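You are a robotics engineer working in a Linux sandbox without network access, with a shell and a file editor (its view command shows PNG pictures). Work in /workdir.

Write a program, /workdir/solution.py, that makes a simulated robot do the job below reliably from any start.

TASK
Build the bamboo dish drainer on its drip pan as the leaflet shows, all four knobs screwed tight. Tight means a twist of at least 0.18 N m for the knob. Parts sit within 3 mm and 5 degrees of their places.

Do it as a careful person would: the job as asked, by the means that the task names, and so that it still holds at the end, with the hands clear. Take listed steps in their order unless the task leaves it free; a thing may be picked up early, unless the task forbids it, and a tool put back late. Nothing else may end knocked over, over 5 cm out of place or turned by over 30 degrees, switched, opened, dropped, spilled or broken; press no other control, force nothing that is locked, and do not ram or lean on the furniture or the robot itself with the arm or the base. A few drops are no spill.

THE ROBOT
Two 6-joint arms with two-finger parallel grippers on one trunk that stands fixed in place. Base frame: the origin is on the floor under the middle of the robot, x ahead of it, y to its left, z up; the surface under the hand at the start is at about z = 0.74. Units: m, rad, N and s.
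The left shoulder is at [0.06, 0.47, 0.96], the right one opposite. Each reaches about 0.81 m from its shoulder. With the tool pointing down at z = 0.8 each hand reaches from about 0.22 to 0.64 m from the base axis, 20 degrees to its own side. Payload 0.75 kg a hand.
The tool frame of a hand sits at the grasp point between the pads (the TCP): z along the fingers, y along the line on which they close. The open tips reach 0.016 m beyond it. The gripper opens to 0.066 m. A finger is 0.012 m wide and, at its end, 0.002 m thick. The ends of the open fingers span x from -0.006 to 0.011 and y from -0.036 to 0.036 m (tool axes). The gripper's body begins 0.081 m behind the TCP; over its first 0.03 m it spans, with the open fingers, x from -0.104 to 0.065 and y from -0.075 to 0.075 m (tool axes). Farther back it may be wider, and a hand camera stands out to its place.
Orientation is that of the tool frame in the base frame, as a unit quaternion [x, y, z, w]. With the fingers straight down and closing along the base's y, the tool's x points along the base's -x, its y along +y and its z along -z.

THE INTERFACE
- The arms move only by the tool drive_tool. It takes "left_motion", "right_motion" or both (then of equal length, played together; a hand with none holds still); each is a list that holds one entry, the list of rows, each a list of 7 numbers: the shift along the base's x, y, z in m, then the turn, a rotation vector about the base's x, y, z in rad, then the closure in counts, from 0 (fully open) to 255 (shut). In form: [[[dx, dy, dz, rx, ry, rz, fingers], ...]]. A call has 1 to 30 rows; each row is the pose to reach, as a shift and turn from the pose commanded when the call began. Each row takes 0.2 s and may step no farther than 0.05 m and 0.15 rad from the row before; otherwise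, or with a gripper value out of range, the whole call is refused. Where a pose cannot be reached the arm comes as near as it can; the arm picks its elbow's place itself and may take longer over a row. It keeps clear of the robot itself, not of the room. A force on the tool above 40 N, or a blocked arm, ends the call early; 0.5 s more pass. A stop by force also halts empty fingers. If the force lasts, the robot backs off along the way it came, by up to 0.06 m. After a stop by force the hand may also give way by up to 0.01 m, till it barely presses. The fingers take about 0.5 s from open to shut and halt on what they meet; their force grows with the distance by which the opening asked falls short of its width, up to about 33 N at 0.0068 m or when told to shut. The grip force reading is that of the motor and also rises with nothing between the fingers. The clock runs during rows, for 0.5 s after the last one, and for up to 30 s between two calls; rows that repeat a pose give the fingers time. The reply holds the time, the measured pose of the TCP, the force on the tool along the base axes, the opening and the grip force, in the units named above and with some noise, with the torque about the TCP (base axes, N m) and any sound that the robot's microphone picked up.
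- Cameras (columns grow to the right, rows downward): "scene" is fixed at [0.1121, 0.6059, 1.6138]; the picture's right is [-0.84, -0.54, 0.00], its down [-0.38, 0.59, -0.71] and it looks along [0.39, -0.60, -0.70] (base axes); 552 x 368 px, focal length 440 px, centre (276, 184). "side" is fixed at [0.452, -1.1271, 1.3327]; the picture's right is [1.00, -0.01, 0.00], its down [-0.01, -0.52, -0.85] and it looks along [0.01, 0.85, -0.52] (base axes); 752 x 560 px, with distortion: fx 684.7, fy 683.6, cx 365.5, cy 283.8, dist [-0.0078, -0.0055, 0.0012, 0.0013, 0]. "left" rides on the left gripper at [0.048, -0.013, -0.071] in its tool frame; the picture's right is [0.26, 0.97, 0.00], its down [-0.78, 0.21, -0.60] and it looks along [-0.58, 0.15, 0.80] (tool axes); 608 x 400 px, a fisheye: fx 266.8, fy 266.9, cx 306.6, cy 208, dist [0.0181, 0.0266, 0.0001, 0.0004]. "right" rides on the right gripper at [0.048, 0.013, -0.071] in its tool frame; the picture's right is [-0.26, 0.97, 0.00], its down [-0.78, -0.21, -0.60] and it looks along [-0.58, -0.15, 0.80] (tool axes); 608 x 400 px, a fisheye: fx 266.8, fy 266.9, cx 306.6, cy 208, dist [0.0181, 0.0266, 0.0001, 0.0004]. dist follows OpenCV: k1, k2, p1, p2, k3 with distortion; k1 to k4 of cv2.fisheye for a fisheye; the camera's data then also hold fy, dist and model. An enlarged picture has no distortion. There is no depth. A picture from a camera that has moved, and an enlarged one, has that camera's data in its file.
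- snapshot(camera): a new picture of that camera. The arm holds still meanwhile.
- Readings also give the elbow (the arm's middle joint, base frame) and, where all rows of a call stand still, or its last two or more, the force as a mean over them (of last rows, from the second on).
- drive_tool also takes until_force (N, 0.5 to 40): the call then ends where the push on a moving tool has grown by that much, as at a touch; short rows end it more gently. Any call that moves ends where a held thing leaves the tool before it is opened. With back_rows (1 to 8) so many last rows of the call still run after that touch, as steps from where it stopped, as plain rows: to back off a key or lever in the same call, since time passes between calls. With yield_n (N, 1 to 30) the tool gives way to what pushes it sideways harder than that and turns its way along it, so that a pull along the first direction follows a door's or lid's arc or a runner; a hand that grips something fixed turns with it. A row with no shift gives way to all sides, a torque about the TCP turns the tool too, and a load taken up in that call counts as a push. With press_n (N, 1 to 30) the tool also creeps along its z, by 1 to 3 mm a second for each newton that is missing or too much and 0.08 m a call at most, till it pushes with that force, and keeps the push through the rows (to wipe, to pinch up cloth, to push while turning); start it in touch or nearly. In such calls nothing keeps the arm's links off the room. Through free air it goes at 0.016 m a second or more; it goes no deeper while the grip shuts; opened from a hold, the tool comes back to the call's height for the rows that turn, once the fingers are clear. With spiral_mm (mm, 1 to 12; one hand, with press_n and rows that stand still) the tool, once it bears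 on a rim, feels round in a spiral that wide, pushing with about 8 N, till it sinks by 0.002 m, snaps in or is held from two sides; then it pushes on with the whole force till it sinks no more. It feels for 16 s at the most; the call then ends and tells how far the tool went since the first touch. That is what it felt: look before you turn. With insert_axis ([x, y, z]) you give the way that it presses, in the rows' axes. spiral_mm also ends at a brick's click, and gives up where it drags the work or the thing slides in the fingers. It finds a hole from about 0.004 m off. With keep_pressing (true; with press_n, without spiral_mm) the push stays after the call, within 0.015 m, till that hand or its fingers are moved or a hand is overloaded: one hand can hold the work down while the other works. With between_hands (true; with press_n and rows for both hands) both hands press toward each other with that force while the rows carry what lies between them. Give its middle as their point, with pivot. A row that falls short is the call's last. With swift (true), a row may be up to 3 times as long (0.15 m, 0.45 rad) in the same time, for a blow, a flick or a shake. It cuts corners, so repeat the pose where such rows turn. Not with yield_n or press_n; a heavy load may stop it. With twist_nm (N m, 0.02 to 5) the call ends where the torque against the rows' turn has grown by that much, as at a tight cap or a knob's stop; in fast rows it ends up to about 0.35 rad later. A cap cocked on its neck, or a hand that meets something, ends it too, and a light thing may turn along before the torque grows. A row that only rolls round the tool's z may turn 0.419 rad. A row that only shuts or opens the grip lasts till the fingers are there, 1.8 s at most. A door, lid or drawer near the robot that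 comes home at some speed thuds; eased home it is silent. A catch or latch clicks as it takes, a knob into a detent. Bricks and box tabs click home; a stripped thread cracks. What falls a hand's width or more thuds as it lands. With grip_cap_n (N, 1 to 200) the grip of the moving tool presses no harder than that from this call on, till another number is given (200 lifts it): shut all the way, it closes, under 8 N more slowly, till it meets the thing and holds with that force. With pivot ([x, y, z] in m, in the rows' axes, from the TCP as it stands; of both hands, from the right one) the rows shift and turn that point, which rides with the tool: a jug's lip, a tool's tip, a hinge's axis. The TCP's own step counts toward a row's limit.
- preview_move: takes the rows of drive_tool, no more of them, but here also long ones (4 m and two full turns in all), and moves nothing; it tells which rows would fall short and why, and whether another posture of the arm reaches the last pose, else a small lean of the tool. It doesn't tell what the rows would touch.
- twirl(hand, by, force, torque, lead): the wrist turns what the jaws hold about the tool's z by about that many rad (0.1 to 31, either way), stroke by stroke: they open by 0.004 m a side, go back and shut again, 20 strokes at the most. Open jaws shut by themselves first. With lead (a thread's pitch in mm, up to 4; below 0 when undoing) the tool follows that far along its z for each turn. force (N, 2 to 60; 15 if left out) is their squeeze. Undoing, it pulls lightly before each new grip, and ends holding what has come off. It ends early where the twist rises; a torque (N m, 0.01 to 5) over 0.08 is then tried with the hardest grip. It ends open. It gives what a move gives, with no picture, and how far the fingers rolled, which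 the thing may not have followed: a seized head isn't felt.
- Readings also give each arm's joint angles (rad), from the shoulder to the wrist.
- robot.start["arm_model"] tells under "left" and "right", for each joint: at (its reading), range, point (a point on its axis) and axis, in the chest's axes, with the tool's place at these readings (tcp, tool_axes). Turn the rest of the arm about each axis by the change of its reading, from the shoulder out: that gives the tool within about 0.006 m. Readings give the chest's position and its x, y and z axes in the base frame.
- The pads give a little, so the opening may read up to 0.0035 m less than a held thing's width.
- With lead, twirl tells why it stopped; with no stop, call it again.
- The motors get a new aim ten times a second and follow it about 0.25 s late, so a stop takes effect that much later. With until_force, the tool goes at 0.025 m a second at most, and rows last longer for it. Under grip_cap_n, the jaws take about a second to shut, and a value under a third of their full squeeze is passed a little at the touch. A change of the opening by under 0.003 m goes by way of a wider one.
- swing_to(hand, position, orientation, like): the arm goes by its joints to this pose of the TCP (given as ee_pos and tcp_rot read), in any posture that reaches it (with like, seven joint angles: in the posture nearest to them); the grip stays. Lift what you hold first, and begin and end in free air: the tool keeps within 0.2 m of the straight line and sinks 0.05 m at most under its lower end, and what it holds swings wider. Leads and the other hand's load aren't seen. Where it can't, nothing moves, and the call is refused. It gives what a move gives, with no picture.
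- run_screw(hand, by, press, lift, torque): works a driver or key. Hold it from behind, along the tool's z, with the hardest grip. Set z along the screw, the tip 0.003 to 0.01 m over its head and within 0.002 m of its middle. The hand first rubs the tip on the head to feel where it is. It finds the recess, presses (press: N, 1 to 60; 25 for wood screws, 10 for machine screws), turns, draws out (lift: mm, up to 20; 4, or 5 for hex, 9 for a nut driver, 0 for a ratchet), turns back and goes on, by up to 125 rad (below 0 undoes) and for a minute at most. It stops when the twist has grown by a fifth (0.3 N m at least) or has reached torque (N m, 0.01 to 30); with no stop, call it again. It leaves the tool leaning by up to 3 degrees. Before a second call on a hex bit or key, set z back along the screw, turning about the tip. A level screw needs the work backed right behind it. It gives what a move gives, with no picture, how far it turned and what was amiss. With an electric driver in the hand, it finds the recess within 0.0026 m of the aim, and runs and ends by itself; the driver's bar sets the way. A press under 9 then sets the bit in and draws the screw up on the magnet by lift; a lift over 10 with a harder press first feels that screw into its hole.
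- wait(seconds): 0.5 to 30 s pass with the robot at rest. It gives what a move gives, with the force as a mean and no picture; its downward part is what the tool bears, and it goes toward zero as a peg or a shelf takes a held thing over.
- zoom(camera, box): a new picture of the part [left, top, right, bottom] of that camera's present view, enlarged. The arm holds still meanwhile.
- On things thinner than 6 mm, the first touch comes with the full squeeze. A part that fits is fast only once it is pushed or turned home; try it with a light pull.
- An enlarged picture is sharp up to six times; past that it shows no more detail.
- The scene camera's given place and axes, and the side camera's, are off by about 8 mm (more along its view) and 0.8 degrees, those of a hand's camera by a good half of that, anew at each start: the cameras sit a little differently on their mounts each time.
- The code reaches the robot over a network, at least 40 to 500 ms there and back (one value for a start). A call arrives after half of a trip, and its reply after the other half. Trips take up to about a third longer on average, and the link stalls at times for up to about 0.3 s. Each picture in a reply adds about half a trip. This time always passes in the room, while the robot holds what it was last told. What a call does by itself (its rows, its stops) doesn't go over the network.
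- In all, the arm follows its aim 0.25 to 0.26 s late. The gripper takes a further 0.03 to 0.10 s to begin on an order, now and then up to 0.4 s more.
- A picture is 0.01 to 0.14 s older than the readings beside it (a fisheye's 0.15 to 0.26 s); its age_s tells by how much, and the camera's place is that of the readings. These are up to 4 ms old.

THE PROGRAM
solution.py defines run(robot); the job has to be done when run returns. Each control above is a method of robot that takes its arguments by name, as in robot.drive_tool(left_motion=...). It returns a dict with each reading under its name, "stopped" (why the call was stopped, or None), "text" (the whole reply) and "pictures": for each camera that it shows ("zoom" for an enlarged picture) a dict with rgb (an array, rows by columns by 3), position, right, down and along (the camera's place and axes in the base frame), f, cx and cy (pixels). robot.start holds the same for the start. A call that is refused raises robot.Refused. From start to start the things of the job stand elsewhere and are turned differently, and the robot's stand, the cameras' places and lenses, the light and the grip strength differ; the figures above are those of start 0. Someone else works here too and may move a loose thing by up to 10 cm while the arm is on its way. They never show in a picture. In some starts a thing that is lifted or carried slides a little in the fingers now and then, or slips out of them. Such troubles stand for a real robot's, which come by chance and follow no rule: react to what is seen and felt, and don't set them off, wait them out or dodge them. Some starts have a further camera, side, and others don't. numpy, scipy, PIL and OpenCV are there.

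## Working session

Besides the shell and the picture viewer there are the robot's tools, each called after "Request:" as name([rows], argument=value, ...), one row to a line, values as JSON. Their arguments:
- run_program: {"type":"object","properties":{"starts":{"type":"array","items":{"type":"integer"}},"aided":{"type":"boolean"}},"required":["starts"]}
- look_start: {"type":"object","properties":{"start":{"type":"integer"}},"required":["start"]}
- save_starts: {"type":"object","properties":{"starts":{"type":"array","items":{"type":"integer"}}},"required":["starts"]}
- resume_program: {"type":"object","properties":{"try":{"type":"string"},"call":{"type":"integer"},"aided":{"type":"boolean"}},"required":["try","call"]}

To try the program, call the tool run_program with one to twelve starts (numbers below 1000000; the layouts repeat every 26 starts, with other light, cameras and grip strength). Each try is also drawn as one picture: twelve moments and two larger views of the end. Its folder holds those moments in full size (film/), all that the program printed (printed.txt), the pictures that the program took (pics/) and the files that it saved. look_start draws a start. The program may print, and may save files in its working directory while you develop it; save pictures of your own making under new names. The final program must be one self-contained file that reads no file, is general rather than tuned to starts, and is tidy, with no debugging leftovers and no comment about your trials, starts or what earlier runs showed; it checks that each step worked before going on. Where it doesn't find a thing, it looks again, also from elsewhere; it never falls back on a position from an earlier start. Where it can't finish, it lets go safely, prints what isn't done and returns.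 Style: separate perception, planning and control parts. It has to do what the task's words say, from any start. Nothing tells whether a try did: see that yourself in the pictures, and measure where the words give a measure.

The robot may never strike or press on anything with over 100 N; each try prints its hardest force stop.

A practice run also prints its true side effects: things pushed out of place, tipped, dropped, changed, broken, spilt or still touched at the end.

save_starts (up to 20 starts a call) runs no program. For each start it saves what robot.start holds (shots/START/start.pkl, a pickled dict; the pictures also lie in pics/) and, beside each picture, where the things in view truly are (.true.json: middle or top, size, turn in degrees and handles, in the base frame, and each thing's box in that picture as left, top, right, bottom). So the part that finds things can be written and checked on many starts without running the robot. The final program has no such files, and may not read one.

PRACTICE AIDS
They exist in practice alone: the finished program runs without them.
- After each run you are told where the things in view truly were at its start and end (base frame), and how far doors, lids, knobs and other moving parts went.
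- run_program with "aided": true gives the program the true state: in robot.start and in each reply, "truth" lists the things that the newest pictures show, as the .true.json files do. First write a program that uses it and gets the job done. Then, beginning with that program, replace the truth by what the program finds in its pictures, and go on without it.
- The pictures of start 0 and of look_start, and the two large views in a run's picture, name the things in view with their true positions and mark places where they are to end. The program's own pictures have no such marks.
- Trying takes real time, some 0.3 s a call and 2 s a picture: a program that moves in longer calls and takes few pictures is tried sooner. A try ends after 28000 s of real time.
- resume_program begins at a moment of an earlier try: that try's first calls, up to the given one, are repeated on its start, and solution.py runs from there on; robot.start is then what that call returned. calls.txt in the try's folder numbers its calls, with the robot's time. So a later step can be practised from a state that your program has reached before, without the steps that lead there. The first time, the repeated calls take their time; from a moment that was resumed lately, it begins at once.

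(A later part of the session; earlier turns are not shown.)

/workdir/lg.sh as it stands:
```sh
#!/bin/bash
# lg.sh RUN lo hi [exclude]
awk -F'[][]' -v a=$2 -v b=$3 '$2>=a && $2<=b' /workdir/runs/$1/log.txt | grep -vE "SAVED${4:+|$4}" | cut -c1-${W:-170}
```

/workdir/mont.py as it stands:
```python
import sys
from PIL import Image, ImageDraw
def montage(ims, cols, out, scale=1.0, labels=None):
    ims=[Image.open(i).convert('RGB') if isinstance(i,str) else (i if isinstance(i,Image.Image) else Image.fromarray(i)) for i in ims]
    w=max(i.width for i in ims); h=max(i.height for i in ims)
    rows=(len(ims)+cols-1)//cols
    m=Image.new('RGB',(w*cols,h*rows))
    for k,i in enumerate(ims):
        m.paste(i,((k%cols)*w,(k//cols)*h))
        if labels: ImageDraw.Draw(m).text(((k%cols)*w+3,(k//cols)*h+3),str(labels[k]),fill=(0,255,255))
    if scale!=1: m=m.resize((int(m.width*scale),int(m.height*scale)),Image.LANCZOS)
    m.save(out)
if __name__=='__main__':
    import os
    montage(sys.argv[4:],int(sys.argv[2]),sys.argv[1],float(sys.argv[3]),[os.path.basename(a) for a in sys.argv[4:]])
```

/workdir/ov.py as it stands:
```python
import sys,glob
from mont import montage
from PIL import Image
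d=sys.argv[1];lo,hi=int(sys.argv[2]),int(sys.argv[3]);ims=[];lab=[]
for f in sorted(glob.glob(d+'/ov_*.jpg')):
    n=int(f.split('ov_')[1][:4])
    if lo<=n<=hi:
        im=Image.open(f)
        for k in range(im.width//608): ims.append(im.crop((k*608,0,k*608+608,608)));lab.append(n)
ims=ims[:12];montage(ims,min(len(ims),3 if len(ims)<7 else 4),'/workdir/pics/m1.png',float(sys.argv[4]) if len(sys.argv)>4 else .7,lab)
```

```bash
cd /workdir && cat src/f_grasps.py
```

```text
# ======================================================================================
# Planning: grasps
# ======================================================================================

OPENING = 0.012
APPROACH = 0.045


def grasps_at(point, facing, depth, width, tilts, cost=0.0):
    """(tool pose, width, cost) of grasps about a point, given in millimetres.

    Untilted, they come down the z axis of facing and close along its y axis; the tips reach depth below the point.
    """
    result = []
    for tilt, flip in itertools.product(np.radians(tilts), (0, np.pi)):
        beyond = np.clip((depth - 4.5 * abs(np.sin(tilt))) / max(np.cos(tilt), 0.1), 0, depth) * MM
        tool = (shift(np.array(point) * MM) @ facing @ turn(Y, np.pi + tilt) @ turn(Z, flip)
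                @ shift([-FINGER_MIDDLE, 0, beyond - FINGER_TIP]))
        result.append((tool, width * MM, cost + tilt ** 2))
    return result


class Grasps:
    """Ways to hold a part: for each, the tool's poses in the part's frame, one for each of the part's spins."""

    def __init__(self, spins, grasps):
        tools, self.widths, self.costs = map(np.array, zip(*grasps))
        self.tools = spins @ tools[:, None]

    @cached_property
    def balls(self):
        return np.concatenate([transform(tools, hand_balls(width + OPENING)[0])
                               for tools, width in zip(self.tools, self.widths)])

    @cached_property
    def mutual_room(self):
        return self.leave_room(self)

    def leave_room(self, others):
        """Which of these grasps leave room for which of the others, by a second hand."""
        radii = hand_balls(0)[1]
        free = np.ones((len(self.balls), len(others.balls)), bool)
        for a, b in itertools.product(range(len(radii)), repeat=2):
            free &= cdist(self.balls[:, a], others.balls[:, b]) > 1.3 * (radii[a] + radii[b])
        return free


def bar_grasps(width, height):
    result = []
    for x, quarter in itertools.product(range(0, 91, 30), range(4)):
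        across, down = (height, width) if quarter % 2 else (width, height)
        result += grasps_at((x, 0, height / 2), turn(X, quarter * np.pi / 2), down / 2 - 2.5, across,
                            range(-36, 37, 12), (x / 80) ** 2)
    return result


def frame_grasps():
    result = []
    for roll in (-12, 0, 12):
        result += grasps_at((SOCKET_Y, 0, 70), turn(Z, np.radians(90 + roll)), 8 - abs(roll) / 6, 20,
                            (-60, -52, -45, 45, 52, 60), abs(roll) / 12)
    for x, side in itertools.product((15, 45), (-1, 1)):
        result += grasps_at((x, 0, 43), turn(X, side * np.pi / 2), 7, 20.5, range(-36, 37, 12), x / 100)
    return result


def peg_grasps(height):
    return (grasps_at((0, 0, height - 22), np.eye(4), 8, 13, (0, 15, 30))
            + grasps_at((0, 0, height - 22), np.eye(4), 4.6, 13, (45, 55, 65, 90))
            + grasps_at((0, 0, 22), np.eye(4), 4.6, 13, (90, 120), 0.5))


def knob_grasps():
    return (grasps_at((0, 0, 8), np.eye(4), 5, 27.8, (0, 18, 36, 45))
            + grasps_at((0, 0, 7), turn(X, np.pi), 5, 27.8, (0, 18, 36, 45)))


GRASPS = {kind: Grasps(kind.spins, grasps) for kind, grasps in (
    (FRAME, frame_grasps()), (SLAT, bar_grasps(12, 16)), (LONG_RAIL, bar_grasps(22, 14)),
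    (SHORT_RAIL, bar_grasps(22, 14)), (KNOB, knob_grasps()), (LONG_PEG, peg_grasps(113)), (SHORT_PEG, peg_grasps(78)))}


def hand_is_clear(relief, tools, width, allowance=0.0):
    points = hand_cloud(width + OPENING)
    wide = (points[:, 2] < -0.06).astype(int)
    return np.concatenate([relief.clearance(transform(some, points), wide)
                           for some in np.array_split(tools, len(tools) // 500 + 1)]) > -allowance


def strain(linkage, tools, allowance=0.0):
    """A cost for working at these tool poses, which grows near the joints' limits and is infinite out of reach."""
    costs = np.full(tools.shape[:-2], np.inf)
    near = length(tools[..., :3, 3] - WRIST_TO_TOOL * tools[..., :3, 2] - linkage.shoulder) < 0.61
    near &= tools[..., 2, 2] < 0.1
    slack = np.minimum(linkage.slack(tools[near]), linkage.slack(shift(APPROACH * Z) @ tools[near]))
    costs[near] = np.where(slack > -allowance, 0.6 * np.exp(-np.maximum(slack, 0) / 0.12), np.inf)
    return costs


def grasp_costs(linkage, relief, frames, grasps, lenient=False):
    """The cost of each grasp and spin on a part in each of the poses, infinite where it can't be made."""
    tools = frames[:, None, None] @ grasps.tools
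    costs = strain(linkage, tools, 0.045 * lenient)
    for width in np.unique(grasps.widths):
        chosen = np.isfinite(costs) & (grasps.widths == width)[:, None]
        costs[chosen] += np.where(hand_is_clear(relief, tools[chosen], width, 0.0025 * lenient), 0, np.inf)
    return costs + grasps.costs[:, None] / 2


def unfit_to_seat(kind, grasps):
    """A finger under a part would hook it as the hand rises, and a knob's seat must be in reach of an upright hand."""
    tools = grasps.tools[:, 0]
    return np.where((abs(tools[:, 2, 1]) > 0.35) | (tools[:, 2, 2] > -0.99) & (kind is KNOB), np.inf, 0)[:, None]


def least(costs, mishaps=0):
    """The least of an array of costs, and its index. Mishaps add some chance, so that a bad choice isn't repeated."""
    costs = costs + np.random.default_rng(mishaps).uniform(0.2, 0.6, costs.shape) * min(mishaps, 4)
    return (costs.min(), np.unravel_index(costs.argmin(), costs.shape)) if costs.size else (np.inf, None)


# ======================================================================================
# Planning: how a part gets to its goal
# ======================================================================================

REGRASP_COST, HANDOVER_COST, SLIDE_COST, CLEARING_COST = 2.0, 2.0, 2.5, 1.0


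@dataclass
class Hold:
    """A hand's grasp: the tool's pose in the part's frame, and the width between the fingers."""
    linkage: Linkage
    tool: np.ndarray
    width: float


@dataclass
class Leg:
    """Where a held part is carried next: to one of the goals, to the other hand's hold, or else onto the table."""
    cost: float
    frame: np.ndarray = None
    goal: int = None
    taker: Hold = None


def on_table(scene, points, margin):
    low, high = scene.table
    return ((points[..., :2] > low + margin) & (points[..., :2] < high - (0, margin))).all((-1, -2))


def table_spots(scene, relief, kind, count=160):
    """Poses in which a part can be put aside."""
    low, high = scene.table
    frames = flat_pose(*(scattered(60000) * (*(high - low), 2 * np.pi) + (*low, 0)).T) @ kind.rests[0]
    frames = frames[on_table(scene, transform(frames, kind.bounds), 0.035)]
    for points in (kind.samples[:8], kind.cloud[::2]):
        shadows = transform(frames, points) * (1, 1, 0) + (TABLE + 0.007) * Z
        frames = frames[relief.clearance(shadows, 1) > 0][:10 * count]
    return frames[:count]


def rail_spots(scene, kind):
    """Poses in which a knob can wait on a fitted rail for the other hand."""
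    rails = [part for part in scene.parts if part.seat and part.kind in RAILS and kind is KNOB]
    return np.reshape([scene.pan.pose() @ shift([x * MM, rail.local[1, 3], DECK * MM])
                       for rail in rails for x in range(-70, 71, 10)], (-1, 4, 4))


def meeting_poses(scene, kind):
    """Poses above the table, midway between the arms, in which a part can change hands."""
    cube = pose(Rotation.create_group("O").as_matrix())
    turns = np.concatenate([turn(axis, np.pi / 4) @ cube for axis in (0 * X, X, Y, Z)]) @ shift(-kind.middle)
    x = max(scene.table[0, 0] + 0.09, 0.38)
    return np.concatenate([shift([x, 0, TABLE + height]) @ turns for height in (0.17, 0.28)])


class Router:
    """Finds the cheapest way of a part to one of its goal poses: in one grasp, or regrasped on the table or in the air."""

    def __init__(self, scene, part, goals, fees, seating):
        self.scene, self.part, self.goals, self.seating = scene, part, goals, seating
        self.fees = np.reshape(fees, (-1, 1, 1))
        self.grasps = GRASPS[part.kind]
        self.relief = Relief(scene.solids([part]) + scene.fixtures)
        self.to_go = {linkage: self.goal_costs(linkage, self.grasps).min((0, 2), initial=np.inf)
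                      for linkage in scene.linkages}
        self.spots = self.meetings = self.from_spots = self.from_meetings = None

    def goal_costs(self, linkage, grasps, lenient=False):
        costs = grasp_costs(linkage, self.relief, self.goals, grasps, lenient) + self.fees
        return costs + unfit_to_seat(self.part.kind, grasps) if self.seating else costs

    def allow_regrasps(self):
        hands, kind = self.scene.linkages, self.part.kind
        self.spots = np.concatenate([table_spots(self.scene, self.relief, kind), rail_spots(self.scene, kind)])
        self.meetings = meeting_poses(self.scene, kind)
        at_spots, at_meetings = ({hand: grasp_costs(hand, self.relief, frames, self.grasps) for hand in hands}
                                 for frames in (self.spots, self.meetings))
        for _ in range(3):
            self.from_spots = REGRASP_COST + length((self.spots[:, :3, 3] - self.part.middle()) * (0.7, 0.7, 3)) + np.min(
                [(at_spots[hand].min(2) + self.to_go[hand]).min(1) for hand in hands], 0)
            self.from_meetings = {hand: at_meetings[hand] + self.to_go[hand][:, None] + HANDOVER_COST
                                  + self.meetings[:, 2, 3, None, None] - TABLE for hand in hands}
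            for hand in hands:
                by_table = (at_spots[hand].min(2) + self.from_spots[:, None]).min(0, initial=np.inf)
                by_air = (at_meetings[hand] + self.takeovers(hand, self.grasps, self.grasps.mutual_room)).min((0, 2))
                self.to_go[hand] = np.min([self.to_go[hand], by_table, by_air], 0)

    def takeovers(self, giver, grasps, room):
        """For each meeting and grasp of the giver, the least cost from there on for the other hand."""
        onward = self.from_meetings[self.scene.other(giver)].reshape(len(self.meetings), -1)
        costs = [np.where(room[:, np.isfinite(row)], row[np.isfinite(row)], np.inf).min(1, initial=np.inf)
                 for row in onward]
        return np.reshape(costs, (-1, *grasps.tools.shape[:2]))

    def pick(self, lenient):
        """The cost of the whole way, and the hold with which it begins."""
        best = np.inf, None
        for linkage in self.scene.linkages:
            costs = grasp_costs(linkage, self.relief, self.part.pose()[None], self.grasps, lenient)[0]
            cost, index = least(costs + self.to_go[linkage][:, None], self.part.mishaps)
            if cost < best[0]:
                best = cost, Hold(linkage, self.grasps.tools[index], self.grasps.widths[index[0]])
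        return best

    def leg(self):
        """The next leg for the part as it now sits in the hand."""
        hand, spins, mishaps = self.part.parent, self.part.kind.spins, self.part.mishaps
        held = Grasps(spins, [(inverse(self.part.local), hand.gap + 0.0015, 0)])
        cost, index = least(self.goal_costs(hand, held, True), mishaps)
        if np.isfinite(cost):
            return Leg(cost, self.goals[index[0]] @ spins[index[2]], goal=index[0])
        if self.spots is None:
            self.allow_regrasps()
        best = Leg(np.inf)
        at_spots, at_meetings = (grasp_costs(hand, self.relief, frames, held, True) for frames in (self.spots, self.meetings))
        cost, index = least(at_spots + self.from_spots[:, None, None], mishaps)
        if cost < best.cost:
            best = Leg(cost, self.spots[index[0]] @ spins[index[2]])
        room, taker = held.leave_room(self.grasps), self.scene.other(hand)
        cost, index = least(at_meetings + self.takeovers(hand, held, room), mishaps)
        if cost < best.cost:
            onward = self.from_meetings[taker][index[0]]
            _, grasp = least(np.where(room[index[2]].reshape(onward.shape), onward, np.inf))
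            hold = Hold(taker, inverse(spins[index[2]]) @ self.grasps.tools[grasp], self.grasps.widths[grasp[0]])
            best = Leg(cost, self.meetings[index[0]] @ spins[index[2]], taker=hold)
        return best


@dataclass
class Fitting:
    """A part on its way into a seat; local is its ideal pose on the pan."""
    scene: Scene
    part: Part
    seat: Seat
    local: np.ndarray

    @classmethod
    def of_seated(cls, scene, part):
        return cls(scene, part, part.seat, part.ideal())

    def goal(self):
        """Where the part must go to mate with the bearing parts as they truly stand."""
        base = levelled(self.scene.pan.pose())
        keys = transform(base @ self.local, self.seat.keys) + self.seat.entry * Z
        bearers = [part for part in self.scene.parts if part.seat and part.kind is self.seat.bearer]
        mates = keys.copy()
        for mate in mates if bearers else ():
            bearer = min(bearers, key=lambda part: length(part.middle() - mate))
            mate[:2] = transform(bearer.pose() @ inverse(base @ bearer.ideal()), mate)[:2]
        yaw = np.cross(unit(keys[-1] - keys[0]), unit(mates[-1] - mates[0]))[2]
        return displaced(base @ self.local, np.r_[(mates - keys).mean(0), yaw * Z])

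    def tool(self, height):
        return shift(height * Z) @ self.goal() @ inverse(self.part.local)

    def mates(self):
        return transform(self.goal(), self.seat.keys) + self.seat.entry * Z

    def offsets(self):
        return transform(self.part.pose(), self.seat.keys) - transform(self.goal(), self.seat.keys)

    def is_feasible(self):
        linkage, tool = self.part.parent, self.tool(self.depth())[None]
        relief = Relief(self.scene.solids([self.part]))
        return np.isfinite(strain(linkage, tool, 0.1)[0]) and hand_is_clear(relief, tool, linkage.gap, 0.004)[0]

    def depth(self):
        """How high above its place the part is due to rest: a knob goes no farther than its thread until it is turned."""
        return THREAD * MM * (self.part.kind is KNOB and not self.part.tight)

    def has_entered(self):
        offsets = self.offsets()
        heights = offsets[:, 2] - self.depth()
        return (heights.min() < 0.0025 and heights.max() < max(self.seat.entry - self.depth(), 0.005) / 2
                and length(offsets[:, :2].mean(0)) < 0.0035)

    def is_home(self):
        offsets = self.offsets()
        if self.depth():
            return length(offsets[0, :2]) < 0.008 and -0.004 < offsets[0, 2] < self.seat.entry + 0.003
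        return (-0.004 < offsets[:, 2].min() and offsets[:, 2].max() < 0.0024
                and length(offsets[:, :2]).max() < 0.004 and length(self.part.pose()[:2, 2]) < 0.15)

    def area(self):
        """Points that span what a picture of the fitting should show."""
        around = np.array(box((-0.03, 0.03), (-0.03, 0.03), (-0.04, 0)))
        return np.vstack([transform(self.part.pose(), self.part.kind.bounds), *(mate + around for mate in self.mates())])


def screwing_tool(fitting, linkage, is_snug=False):
    """The upright tool over a knob's stud, its tips just clear of the rail and its wrist wound right back.

    The middle of the pads lies beside the wrist's axis; the short, hard last stroke needs the knob right between them.
    """
    height = FINGER_TIP + 0.0035 + 0.8 * np.clip(fitting.offsets()[0, 2], 0, THREAD * MM)
    joints = linkage.solve(pose(rotation(np.pi * Y), fitting.goal()[:3, 3] + height * Z))
    return linkage.pose(np.r_[joints[:5], JOINT_LOW[5]]) @ shift(-FINGER_MIDDLE * (1 if is_snug else 0.6) * X)


def screwing_hand(scene, knob):
    """The hand that best reaches a knob on its stud, or None."""
    costs = [strain(linkage, pose(rotation(np.pi * Y), knob.middle() + 0.012 * Z) @ KNOB.spins, 0.1).min()
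             for linkage in scene.linkages]
    return scene.linkages[np.argmin(costs)] if np.isfinite(min(costs)) else None


def seating_router(scene, part, seats):
    """Goals of the wrong kind cost infinitely much."""
    goals = scene.pan.pose() @ np.array([seat.local for seat in seats])
    return Router(scene, part, goals, [0 if seat.kind is part.kind else np.inf for seat in seats], True)


def rack_before(kind, station):
    """Roomy solids for what will stand on the pan by the time that a kind of part is due."""
    seats, margin = LEAFLET[0] + LEAFLET[2] * kind.is_round, box((-12, 12), (-12, 12), (0, 0))
    return [(Solid(seat.kind.bounds / MM + margin, "table"), station @ seat.local) for seat in seats]


def clearing_router(scene, part, sweep):
    """Routes a part out of the pan's way to where it is easily picked up, and if it can out of the pan's later way."""
    tray = Solid(box((-165, 165), (-135, 135), (0, 2)), "steel")
    rack = rack_before(part.kind, sweep[-1] if len(sweep) else scene.pan.pose())
    relief = Relief(scene.solids([part]) + scene.fixtures + [(tray, frame) for frame in sweep] + rack)
    goals, grasps = table_spots(scene, relief, part.kind, 300), GRASPS[part.kind]
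    awkward = np.minimum(unfit_to_seat(part.kind, grasps), REGRASP_COST)
    fetching = np.min([grasp_costs(hand, relief, goals, grasps) + awkward for hand in scene.linkages], (0, 2, 3))
    points = transform(goals, part.kind.cloud[::4])
    in_strip = ((points[..., 0] < scene.table[0, 0] + 0.27) & (abs(points[..., 1]) < 0.25)).any(1)
    sides = [np.sign(each.middle()[1]) for each in scene.located() if each.kind is part.kind is KNOB and each is not part]
    crowded = np.sign(goals[:, 1, 3]) * sum(sides) > 0
    return Router(scene, part, goals, fetching + in_strip + crowded + length(goals[:, :3, 3] - part.middle()), False)


def best_pick(routers):
    """Of several parts' routers the one with the cheapest way, with its first hold; None where there is no way."""
    for regrasping, lenient in ((False, False), (True, False), (False, True)):
        ranked = []
        for router in routers:
            if regrasping:
                router.allow_regrasps()
            ranked.append((*router.pick(lenient), router))
            if regrasping and ranked[-1][0] < 2 * HANDOVER_COST:
                break
        cost, hold, router = min(ranked, key=lambda item: item[0], default=(np.inf, None, None))
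        if np.isfinite(cost):
            return router, hold
    return None


# ======================================================================================
# Planning: where the pan should stand
# ======================================================================================

# How far from its shoulder a hand reaches pointing straight down, and how far out the table's friction acts on the pan.
UPRIGHT_REACH, FRICTION_RADIUS = 0.578, 0.125


@dataclass
class Slide:
    """A move of the pan over the table: the hold on it, and its poses on the way."""
    hold: Hold
    sweep: np.ndarray

    def blockers(self, scene):
        return [part for part, blocks in obstructions(scene, self.sweep[None]).items() if blocks[0]]


def pan_grasps(scene):
    """Ways to hold the pan: by its rim, by a socket or by a rail."""
    grasps, tilts = [], range(-48, 49, 12)
    for side in (-1, 1):
        for x in range(-75, 76, 25):
            grasps += grasps_at((x, side * 107.5, 10), np.eye(4), 4, 4, tilts)
        for y in range(-50, 51, 25):
            grasps += grasps_at((side * 137.5, y, 10), turn(Z, np.pi / 2), 4, 4, tilts)
    for x, y, facing in itertools.product(ENDS, SIDES, KNOB.spins):
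        grasps += grasps_at((x, y, 21), facing, 6, 30, (0, 20, 36), 0.3)
    for rail, x in itertools.product(scene.parts, range(-80, 81, 40)):
        if rail.seat and rail.kind in RAILS:
            grasps += grasps_at((x, rail.local[1, 3] / MM, DECK - 7), np.eye(4), 7, 22, tilts)
    return Grasps(np.eye(4)[None], grasps)


def clear_on_pan(scene, local, grasps):
    """The tool's poses in the pan's frame for the grasps on a part there, and which of them have room."""
    relief = Relief([(solid, part.pose()) for part in scene.group(scene.pan) for solid in part.kind.solids][5:])
    tools = local @ grasps.tools
    return tools, np.array([hand_is_clear(relief, scene.pan.pose() @ spins, width)
                            for spins, width in zip(tools, grasps.widths)])


def work_costs(scene, stations, seats, parts):
    """Roughly what it costs to fill each of the seats with the pan at each of the stations."""
    result = np.full((len(seats), len(stations)), np.inf)
    for linkage, kind in itertools.product(scene.linkages, {seat.kind for seat in seats}):
        grasps = GRASPS[kind]
        fetching = np.full(len(grasps.costs), HANDOVER_COST + 0.8)
        for part in (part for part in parts if part.kind is kind):
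            relief = Relief(scene.solids([part]))
            fetching = np.minimum(fetching, grasp_costs(linkage, relief, part.pose()[None], grasps)[0].min(1))
        base = (fetching + grasps.costs / 2)[:, None] + unfit_to_seat(kind, grasps) + np.zeros(len(kind.spins))
        for row, seat in zip(result, seats):
            if seat.kind is kind:
                tools, clear = clear_on_pan(scene, seat.local, grasps)
                clear &= np.isfinite(base) & (tools[..., 2, 2] < -0.3)
                costs = strain(linkage, stations[:, None] @ tools[clear], -0.04) + base[clear]
                np.minimum(row, costs.min(1, initial=np.inf), out=row)
    return result


def touches_pan(frames, part, margin):
    """For a stack of the pan's poses, whether it comes within the margin of the part."""
    points = transform(inverse(frames), transform(part.pose(), part.kind.cloud[::3]))
    return (abs(points[..., :2]) < PAN.high[:2] + margin).all(-1).any(-1)


def strays(scene):
    """Loose parts that lie on or against the pan, or on other parts."""
    return [part for part in scene.parts if part.kind in GRASPS and part.parent in (None, scene.pan) and not part.seat
            and (elevation(part.kind, part.pose()) > 0.005 or touches_pan(scene.pan.pose(), part, 0))]


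def claim_seats(scene):
    """A loose part that is found sitting in a vacant seat has that seat."""
    for part in strays(scene):
        local = inverse(scene.pan.pose()) @ part.pose()
        for seat in itertools.chain(*LEAFLET):
            is_vacant = seat.kind is part.kind and all(each.seat is not seat for each in scene.parts)
            if is_vacant and Fitting(scene, part, seat, seat.nearest(local)).is_home():
                scene.put(part, scene.pan, part.pose(), lying(0.001, 0.01), seat=seat)


def picking_tools(scene, part, ignored=()):
    """The tool poses in which some hand can pick a part up."""
    relief, grasps = Relief(scene.solids([part, *ignored]) + scene.fixtures), GRASPS[part.kind]
    costs = np.min([grasp_costs(hand, relief, part.pose()[None], grasps)[0] for hand in scene.linkages], 0)
    return part.pose() @ grasps.tools[np.isfinite(costs)]


def hems_in(scene, stations, part):
    """For each of the pan's poses, whether the rack will leave no room to pick a part up by the time it is due."""
    here, tools = scene.pan.pose(), picking_tools(scene, part, scene.group(scene.pan))
    relief = Relief(rack_before(part.kind, here))
    result = np.full(len(stations), len(tools) > 0)
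    for tool in tools:
        result[result] = ~hand_is_clear(relief, here @ inverse(stations[result]) @ tool, GRASPS[part.kind].widths[0])
    return result


def obstructions(scene, sweeps):
    """For each part that lies on the table, whether it is in the way of each of the pan's sweeps."""
    return {part: touches_pan(sweeps[:, 1:], part, 0.006).any(1) | touches_pan(sweeps[:, -1], part, 0.015)
            | hems_in(scene, sweeps[:, -1], part) for part in scene.lying() if part.kind in GRASPS}


def knob_costs(scene, stations):
    """A cost for each knob still to be tightened that an upright hand can't reach at a station, or only just."""
    done = [part.seat for part in scene.parts if part.tight]
    studs = np.reshape([seat.local[:3, 3] for step in LEAFLET for seat in step if seat.kind is KNOB and seat not in done], (-1, 3))
    far = np.min([length(transform(stations, studs)[..., :2] - hand.base()[:2, 3]) for hand in scene.linkages], 0)
    return np.interp(far - UPRIGHT_REACH, (-0.02, -0.01, -0.003, 0, 0.1), (0, 0.3, 1.2, 10, 15)).sum(1)


def plan_slide(scene, seats, parts, home_yaw, immovable, forced):
    """The slide that best serves the seats and the knobs, or None where the pan had better stay or can't be moved."""
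    here = scene.pan.pose()
    start = np.array([*here[:2, 3], home_yaw + wrap(heading(here) - home_yaw)])
    stations = []
    for yaw in home_yaw + np.radians(range(-15, 16, 3)):
        nearest = scene.table[0, 0] - 0.003 - transform(turn(Z, yaw), PAN.corners)[:, 0].min()
        stations += itertools.product(nearest + np.array([0, 0.03, 0.08]), np.arange(-0.21, 0.22, 0.015), [yaw])
    stations = np.array([start] + stations)
    sweeps = flat_pose(*np.linspace(start, stations, 9).T)
    ways = length((stations - start) * (1, 1, FRICTION_RADIUS))
    usable = ~touches_pan(sweeps[:, 2:], scene.block, 0.015).any(1) & (ways > 0.012)
    usable[0] = True
    sweeps, moves, ways = sweeps[usable], stations[usable] - start, ways[usable]

    grasps = pan_grasps(scene)
    tools, clear = clear_on_pan(scene, np.eye(4), grasps)
    tools, widths, fees = tools[clear], grasps.widths[clear[:, 0]], grasps.costs[clear[:, 0]]
    x, y = ((here @ tools)[:, :2, 3] - start[:2]).T
    swivel = abs(moves @ np.array([y, -x, np.full(len(x), FRICTION_RADIUS ** 2)])) / FRICTION_RADIUS ** 2
    holding = np.stack([strain(linkage, sweeps[:, ::8, None] @ tools).max(1) + fees + 3 * swivel
                        for linkage in scene.linkages], 1)
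    moving = SLIDE_COST + 2 * ways
    for part, blocks in obstructions(scene, sweeps).items():
        moving[blocks] += CLEARING_COST * (50 if part in immovable or not len(picking_tools(scene, part)) else 1)
    work = work_costs(scene, sweeps[:, -1], seats, parts)
    staying = knob_costs(scene, sweeps[:, -1]) + np.minimum(work, SLIDE_COST + HANDOVER_COST).sum(0)
    staying += (sweeps[:, -1, 1, 3] / 0.09) ** 2
    moving[~np.isfinite(work).any(0) | (ways == 0)] = np.inf
    relief = Relief(scene.solids(scene.group(scene.pan) + [part for part in scene.lying() if part.kind in GRASPS]))
    for _ in range(300):
        cost, (station, hand, grasp) = least(holding + (moving + staying)[:, None, None], scene.pan.mishaps)
        if cost >= (np.inf if forced else staying[0]):
            break
        if hand_is_clear(relief, sweeps[station] @ tools[grasp], widths[grasp]).all():
            return Slide(Hold(scene.linkages[hand], tools[grasp], widths[grasp]), sweeps[station])
        holding[..., grasp] = np.inf
    return None
```

```bash
cd /workdir && W=200 ./lg.sh 033_start139 620 735 "hunt|side|lowered"; python3 ov.py runs/033_start139 632 692 0.45
```

```text
[621]    look pa:82/93 ra:157/83 fr:22/61 sl:54/99 sl:76/100 kn:177/96
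[626] CALL drive_tool stopped in row 24 (left hand): the torque grew by the amount asked; the commanded pose is now the measured one ['stopped in row 24 (left hand): the torque grew by the amount aske
[626]    stroke False True -0.07197 0.026 -2.56 [0.2 -0.5 0.9] [0.3 2.6 24.4] [0.1 0.4 -1.0]
[630]    look pa:129/92 ra:331/87 ra:63/100 fr:129/80 fr:36/100 sl:30/100 sl:99/94 sl:137/90 sl:149/83 sl:197/88 kn:17/100 kn:225/95 kn:47/79 kn:36/84
[630]    seated knob [0.1 -0.2 0.6] [2.2 -5.4]
[630] OP pick knob (0.40,0.49,-85) L0/0 t 1217 real 1364 cpu 76
[632]    look kn:359/95
[635]    closed 0.0264 0.0278
[636] OP leg knob (0.40,0.49,-85) ('(0.33,0.02,69)', False, None) t 1229 real 1373 cpu 76
[638]     recapture knob 152/7
[638]    look ra:147/95 sl:45/100 kn:152/28e41
[639] CALL drive_tool stopped in row 6 (left hand): the force on the tool changed by as much as was asked; the commanded pose now lies on the row's line, as far along as the tool got ["stopped in row 
[645]    look pa:143/62 bl:13/90 ra:96/95 ra:151/85 fr:79/78 fr:21/60 sl:67/92 sl:109/96 sl:97/92 sl:101/94 sl:97/97 kn:72/90 kn:26/88 kn:54/98 pe:20/100 pe:20/100 pe:13/80 pe:13/100
[649] OP pick knob (0.32,0.01,68) R0/0 t 1259 real 1410 cpu 81
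[652]    look ra:121/100 sl:48/100 sl:44/100 kn:188/68
[656]    closed 0.0258 0.0278
[657] OP leg knob (0.32,0.01,63) ('(0.50,-0.11,-88)', 0, None) t 1276 real 1423 cpu 82
[662]     recapture knob 204/37
[662]    look pa:139/98 ra:286/71 fr:112/85 sl:17/100 sl:92/98 sl:78/97 kn:193/52e44
[662]    sighted: in hand [2.0 2.8 -3.6 317.7 4.5 -30.0] doubt 0.49 off [-7.8 1.5 34.6]
[666]     recapture knob 250/22
[666]    look pa:111/88 bl:48/91 ra:114/70 fr:157/85 sl:24/96 sl:19/100 sl:75/97 kn:245/19e10 pe:17/0 pe:14/71 pe:24/54 pe:52/97 pe:27/0e12 pe:13/77
[666]    sighted: in hand [-0.1 -0.2 0.1 -0.3 -0.0 -0.3] doubt 0.46 off [-0.8 3.3 25.0]
[671]     recapture knob 242/40
[671]    look pa:105/99 ra:272/90 fr:155/86 sl:30/100 sl:68/95 sl:103/98 kn:249/38e37
[671]    sighted: in hand [0.0 0.0 -0.0 -0.3 0.1 0.1] doubt 3.20 off [0.5 -1.5 24.2]
[676]     recapture knob 250/20
[676]    look pa:116/95 bl:46/82 ra:106/59e46 fr:125/78 sl:41/100 sl:20/100 sl:80/99 kn:255/20e12 pe:17/0 pe:15/93 pe:21/38 pe:39/98 pe:28/0e10 pe:22/41
[676]    sighted: in hand [-0.0 0.0 0.0 0.0 0.0 0.0] doubt 4.51 off [0.8 -1.9 23.6]
[681]     recapture knob 253/46
[681]    look pa:103/98 ra:234/76 fr:149/94 sl:53/95 sl:71/95 sl:113/97 kn:250/57
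[681]    sighted: in hand [4.1 8.2 0.4 -501.6 174.3 -29.3] doubt 0.43 off [4.4 -2.1 20.6]
[692]     recapture drip pan 623/48
[692]     recapture drip pan 607/78
[692]     recapture drip pan 607/78
[692]     recapture drip pan 602/80
[692]    look pa:110/95 ra:256/71 fr:171/87 sl:47/97 sl:15/100 kn:226/82
[692]    sighted: in hand [-3.6 0.6 0.7 -188.8 -16.7 20.8] doubt 0.27 off [17.3 -13.7 3.7]
[692] SETBACK the knob can't go in as it now sits in the fingers
[694] OP leg knob (0.50,-0.13,-89) ('(0.31,-0.04,68)', False, None) t 1353 real 1569 cpu 95
[697]    look pa:48/25e47 ra:188/85 fr:44/80 sl:34/91 sl:23/100 sl:14/100 kn:54/94 kn:210/96
[702]    look ra:135/96 fr:19/44e8 sl:75/76 sl:35/94 kn:304/91
[702] OP pick knob (0.31,-0.04,68) R1/0 t 1371 real 1589 cpu 96
[704]    look pa:72/0 ra:170/45e2 sl:228/98 kn:304/83
[708]    closed 0.0256 0.0278
[709] OP leg knob (0.31,-0.04,68) ('(0.48,-0.10,113)', 0, None) t 1384 real 1598 cpu 96
[713]    look pa:151/81 ra:258/79 fr:101/94 sl:15/100 sl:61/100 sl:142/98 sl:61/100 kn:220/81
[713]    sighted: in hand [1.0 0.3 -2.1 3.9 -5.4 2.2] doubt 0.30 off [3.4 -4.3 35.1]
[717]    look pa:122/96 bl:41/100 ra:122/86 fr:37/94 sl:15/100 sl:52/100 sl:24/97 kn:239/75 pe:36/100 pe:48/99 pe:19/0e12
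[717]    sighted: in hand [-0.4 0.1 0.1 -9.2 -18.5 -0.7] doubt 0.23 off [-4.4 4.5 21.5]
[725]    look pa:129/96 bl:39/100 ra:140/80 fr:20/96 sl:17/100 sl:60/98 sl:55/98 sl:79/99 kn:275/86 pe:28/4 pe:17/94 pe:48/99 pe:21/0e12
[725]    seated knob [-0.1 -0.6 6.5] [2.2 5.2]
[725] OP screw knob (0.48,-0.10,113) right t 1407 real 1629 cpu 98
[728]    look pa:103/97 bl:29/100 ra:161/79 fr:38/80 sl:65/96 sl:34/100 sl:97/100 kn:190/96 pe:12/68
[730]    look pa:99/97 bl:35/100 ra:159/84 fr:44/80 sl:27/100 sl:63/98 sl:62/94 kn:198/90 pe:20/100
[732]    stroke False False 0.05734 0.0272 2.888 [-0.4 -0.3 6.2] [-0.4 -0.8 26.3] [-6.0 -5.7 0.2]
[734]    look pa:101/95 bl:35/100 ra:153/85 fr:49/91 sl:26/97 sl:67/97 sl:68/99 kn:196/90 pe:18/100
```

View /workdir/pics/m1.png

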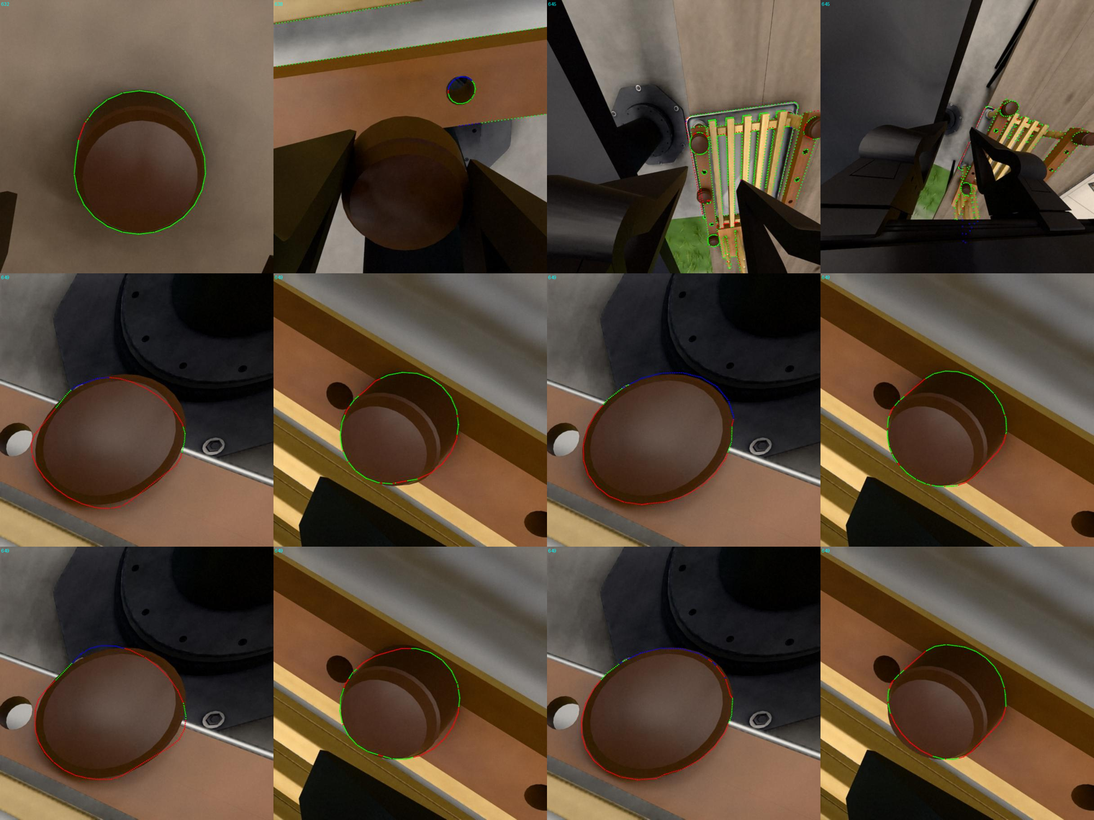

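```bash
cd /workdir && python3 ov.py runs/033_start139 650 692 0.5; sed -n 330,560p src/d_perception.py
```

```text
        self.covariance = np.zeros((size, size))
        self.start_afresh()
        self.fixtures, self.table = [], None

    def other(self, linkage):
        return self.linkages[linkage is self.linkages[0]]

    def start_afresh(self):
        """Keeps the estimate, but forgets how well it is known."""
        self.covariance[:] = 0
        for linkage in self.linkages:
            self.covariance[linkage.slots, linkage.slots] = Linkage.SPREAD ** 2
        for part in self.parts:
            if part.parent is self.block:
                self.covariance[part.slots, part.slots] = np.array([3e-4, 3e-4, 2e-4, 0.01, 0.01, 0]) ** 2
            elif part.located:
                self.loosen(part, lying(0.02, 0.1))

    def located(self):
        return [part for part in self.parts if part.located]

    def missing(self):
        return [part for part in self.parts if part.local is None]

    def lying(self):
        return [part for part in self.located() if part.parent is None]

    def group(self, bearer):
        """A part and what rides on it."""
        return [part for part in self.parts if bearer in (part, part.parent)]

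    def is_built_on(self, part):
        """Whether parts of a later step stand on this kind of part or hold it down."""
        return any(each.seat and (each.seat.bearer is part.kind or each.kind is KNOB and part.kind in RAILS)
                   for each in self.parts)

    def solids(self, without=()):
        frames = {part: part.pose() for part in self.located() if part not in without}
        return [(solid, frame) for part, frame in frames.items() for solid in part.kind.solids]

    def save(self):
        return (self.covariance.copy(), [linkage.errors.copy() for linkage in self.linkages],
                [(part.parent, part.local, part.seat) for part in self.parts])

    def restore(self, saved):
        self.covariance = saved[0].copy()
        for linkage, errors in zip(self.linkages, saved[1]):
            linkage.errors = errors.copy()
        for part, state in zip(self.parts, saved[2]):
            part.parent, part.local, part.seat = state

    def put(self, part, parent, frame, spread, about=None, seat=None):
        """Takes a part to be at this pose in the base frame, give or take the spread."""
        part.parent, part.seat = parent, seat
        part.local = frame if parent is None else inverse(parent.pose()) @ frame
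        self.covariance[part.slots, :] = self.covariance[:, part.slots] = 0
        self.loosen(part, spread, about)

    def loosen(self, part, spread, about=None):
        """Allows that a part has moved by the spread: a twist in the frame about, or in base axes."""
        about = shift(part.middle()) if about is None else about
        carry = adjoint(inverse(part.pose()) @ about) * spread
        self.covariance[np.ix_(part.slots, part.slots)] += carry @ carry.T

    def draw_back(self, part, ideal, kept):
        """Draws a part's estimate toward a pose from which it can't stray far, keeping a share of each deviation."""
        part.local = ideal @ small_pose(kept * difference(inverse(ideal) @ part.local, np.eye(4)))
        self.covariance[part.slots, :] *= kept[:, None]
        self.covariance[:, part.slots] *= kept

    def sway(self, angle):
        """Allows that the frames have leant in their sockets, and the rest of the rack with them."""
        self.draw_back(self.pan, levelled(self.pan.pose()), np.array([1, 1, 0.8, 0.8, 0.8, 1]))
        together = np.zeros(len(self.covariance))
        for part in self.parts:
            if part.seat:
                self.draw_back(part, part.ideal(), np.where((0, 0, part.kind is KNOB, 0, 0, 0), 1, 0.7))
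                twist = np.r_[0, 0, 0, Y] if part.kind is FRAME else np.r_[min(part.local[2, 3], 0.1) * X, 0, 0, 0]
                together[part.slots] = adjoint(inverse(part.local)) @ twist * angle
                self.loosen(part, np.r_[[0.02] * 3, 0.15, 0.3, 0.15] * angle, self.pan.pose() @ shift(part.local[:3, 3]))
        self.covariance += np.outer(together, together)

    def lose(self, part):
        """Notes that a part, with what rides on it, is now somewhere near its last pose."""
        part.last_pose = part.pose()
        part.parent = part.local = part.seat = None
        part.tight = False

    def unknown_ground(self):
        """Solids that cover where a lost pan or block, and what rides on it, may now be."""
        result = []
        for bearer in (self.pan, self.block):
            if bearer.local is None and bearer.last_pose is not None:
                tops = [transform(part.local, part.kind.bounds)[:, 2].max() for part in self.group(bearer)[1:]]
                radius, top = length(bearer.kind.high) / MM + 100, max(tops + [bearer.kind.high[2]]) / MM
                result.append((Solid(lathe([(radius, 0), (radius, top)]), "table"), bearer.last_pose))
        return result

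    def doubt(self, part, points, other=None):
        """The greatest standard deviation of a part's points, relative to another thing or the table."""
        size = len(self.covariance)
        twists = part.twists(size) - (0 if other is None else other.twists(size))
        moves = [adjoint(shift(-point))[:3] @ twists for point in transform(part.pose(), points)]
        return max(np.sqrt(np.linalg.eigvalsh(move @ self.covariance @ move.T)[-1]) for move in moves)

    def relative_twists(self, outline, play_slots, size):
        """How each part of an outline moves against the camera with each unknown."""
        view = outline.view
        camera = view.linkage.twists(size, view.joints)
        camera[:, play_slots] = adjoint(view.linkage.pose(view.joints))
        camera[:, view.linkage.slots[12:]] = adjoint(view.pose())
        return [part.twists(size) - camera for part, _ in outline.groups]

    def correct(self, step, views, play_slots):
        for linkage in self.linkages:
            linkage.errors = linkage.errors + step[linkage.slots]
        for part in self.located():
            part.local = part.local @ small_pose(step[part.slots])
        for view, slots in zip(views, play_slots):
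            view.play = view.play + step[slots]

    def fit(self, views, parts, reaches=(40, 8), offset=None):
        """Fits the estimate to the edges in the views and returns each part's evidence.

        Each round looks for edges as far off as the estimate is in doubt, within its reach in
        pixels. The offset is how far the estimate already lies from the prior's mean.
        """
        known = len(self.covariance)
        size = known + 6 * len(views)
        play_slots = np.arange(known, size).reshape(-1, 6)
        prior = np.diag(np.r_[np.zeros(known), np.tile(View.PLAY ** 2, len(views))])
        prior[:known, :known] = self.covariance
        total = np.r_[np.zeros(known) if offset is None else offset, np.zeros(size - known)]
        for view in views:
            view.play = np.zeros(6)
        for limit in reaches:
            scenery = self.solids()
            batches = []
            for view, slots in zip(views, play_slots):
                outline = Outline(view, parts, scenery)
                if not outline.groups:
                    continue
                twists = self.relative_twists(outline, slots, size)
                reach = np.zeros(len(outline.rows))
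                for (_, group), twist in zip(outline.groups, twists):
                    levers = outline.levers[group]
                    reach[group] = 3 * np.sqrt(abs((levers @ (twist @ prior @ twist.T) * levers).sum(1)))
                reach = np.minimum(reach + 4 * outline.noise() + 1, limit)
                outline.search(reach)
                batches.append((outline, twists, reach))
            for narrowing in (1.0, 0.6, 0.35, 0.2, 0.1, 0.05) if limit > 8 else (0.5, 0.25, 0.1):
                information, pull = np.zeros((size, size)), np.zeros(size)
                for outline, twists, reach in batches:
                    noise = outline.noise()
                    offsets, weights = outline.residuals(np.maximum(narrowing * reach, 2 * noise))
                    blocks = []
                    for (_, group), twist in zip(outline.groups, twists):
                        levers = outline.levers[group]
                        weighted = levers.T * weights[group] / noise[group] ** 2 / (1 + len(group) / 40)
                        blocks.append(weighted @ levers @ twist)
                        pull += twist.T @ (weighted @ offsets[group])
                    information += np.vstack(twists).T @ np.vstack(blocks)
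                system = np.eye(size) + prior @ information
                step = np.linalg.solve(system, prior @ pull - total)
                total += step
                self.correct(step, views, play_slots)
                for outline, _, _ in batches:
                    outline.locate()
        posterior = np.linalg.solve(system, prior)[:known, :known]
        self.covariance = (posterior + posterior.T) / 2
        outlines = [outline for outline, _, _ in batches]
        for outline in outlines:
            outline.residuals(2 * outline.noise())
        TRACE("fit", outlines)
        return {part: weigh_evidence(part, outlines) for part in parts}

    def observe(self, views, parts=None, **options):
        """Like fit, but a part that the views don't bear out has no say in the estimate."""
        parts = self.located() if parts is None else parts
        saved = self.save()
        evidence = self.fit(views, parts, **options)
        sound = [part for part in parts if evidence[part].share >= 0.4 or not evidence[part].points]
        if len(sound) < len(parts):
            self.restore(saved)
            evidence.update(self.fit(views, sound, **options))
        return evidence

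    def recapture(self, part, views, merit):
        """Seeks a fit of more merit for a part, from first guesses far out where it is most in doubt and along its length."""
        saved, block = self.save(), np.ix_(part.slots, part.slots)
        scale = np.repeat((1, part.kind.high.max()), 3)
        variances, axes = np.linalg.eigh(self.covariance[block] * np.outer(scale, scale))
        ways = (axes * np.sqrt(abs(variances))).T[:2:-1] / scale
        guesses = [np.zeros(6)] + [size * way for size in (2.5, -2.5, 6, -6) for way in ways]
        if part.kind in (SLAT, *RAILS):
            guesses += [np.r_[way * X, 0, 0, 0] for way in (0.015, -0.015, 0.03, -0.03, 0.045, -0.045)]
        best = part.local
        for guess in guesses:
            part.local = part.local @ small_pose(guess)
            self.covariance[block] *= 4
            evidence = pooled(self.fit(views, self.group(part), (100, 30, 8)).values())
            TRACE("recapture", part, guess, evidence)
            if evidence.confirms and evidence.merit > merit:
                merit, best = evidence.merit, part.local
            self.restore(saved)
            if merit > 0.72:
                break
        part.local = best

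    def update(self, views, doubtful):
        """Like observe, but those of the doubtful parts that fit badly are sought farther afield."""
        saved = self.save()
        evidence = self.observe(views)
        for part in doubtful:
            found = pooled([evidence[each] for each in self.group(part)])
            if found.points >= 12 and (found.share < 0.62 or found.ends < 0.45):
                self.restore(saved)
                self.recapture(part, views, found.merit + 0.1)
                saved = self.save()
                evidence = self.observe(views)
        return evidence


# ======================================================================================
# Perception: the first map of the table
# ======================================================================================

class Chart:
    """What the views show just above the table, as seen from above: a share for each material."""

    CELL = 0.002
```

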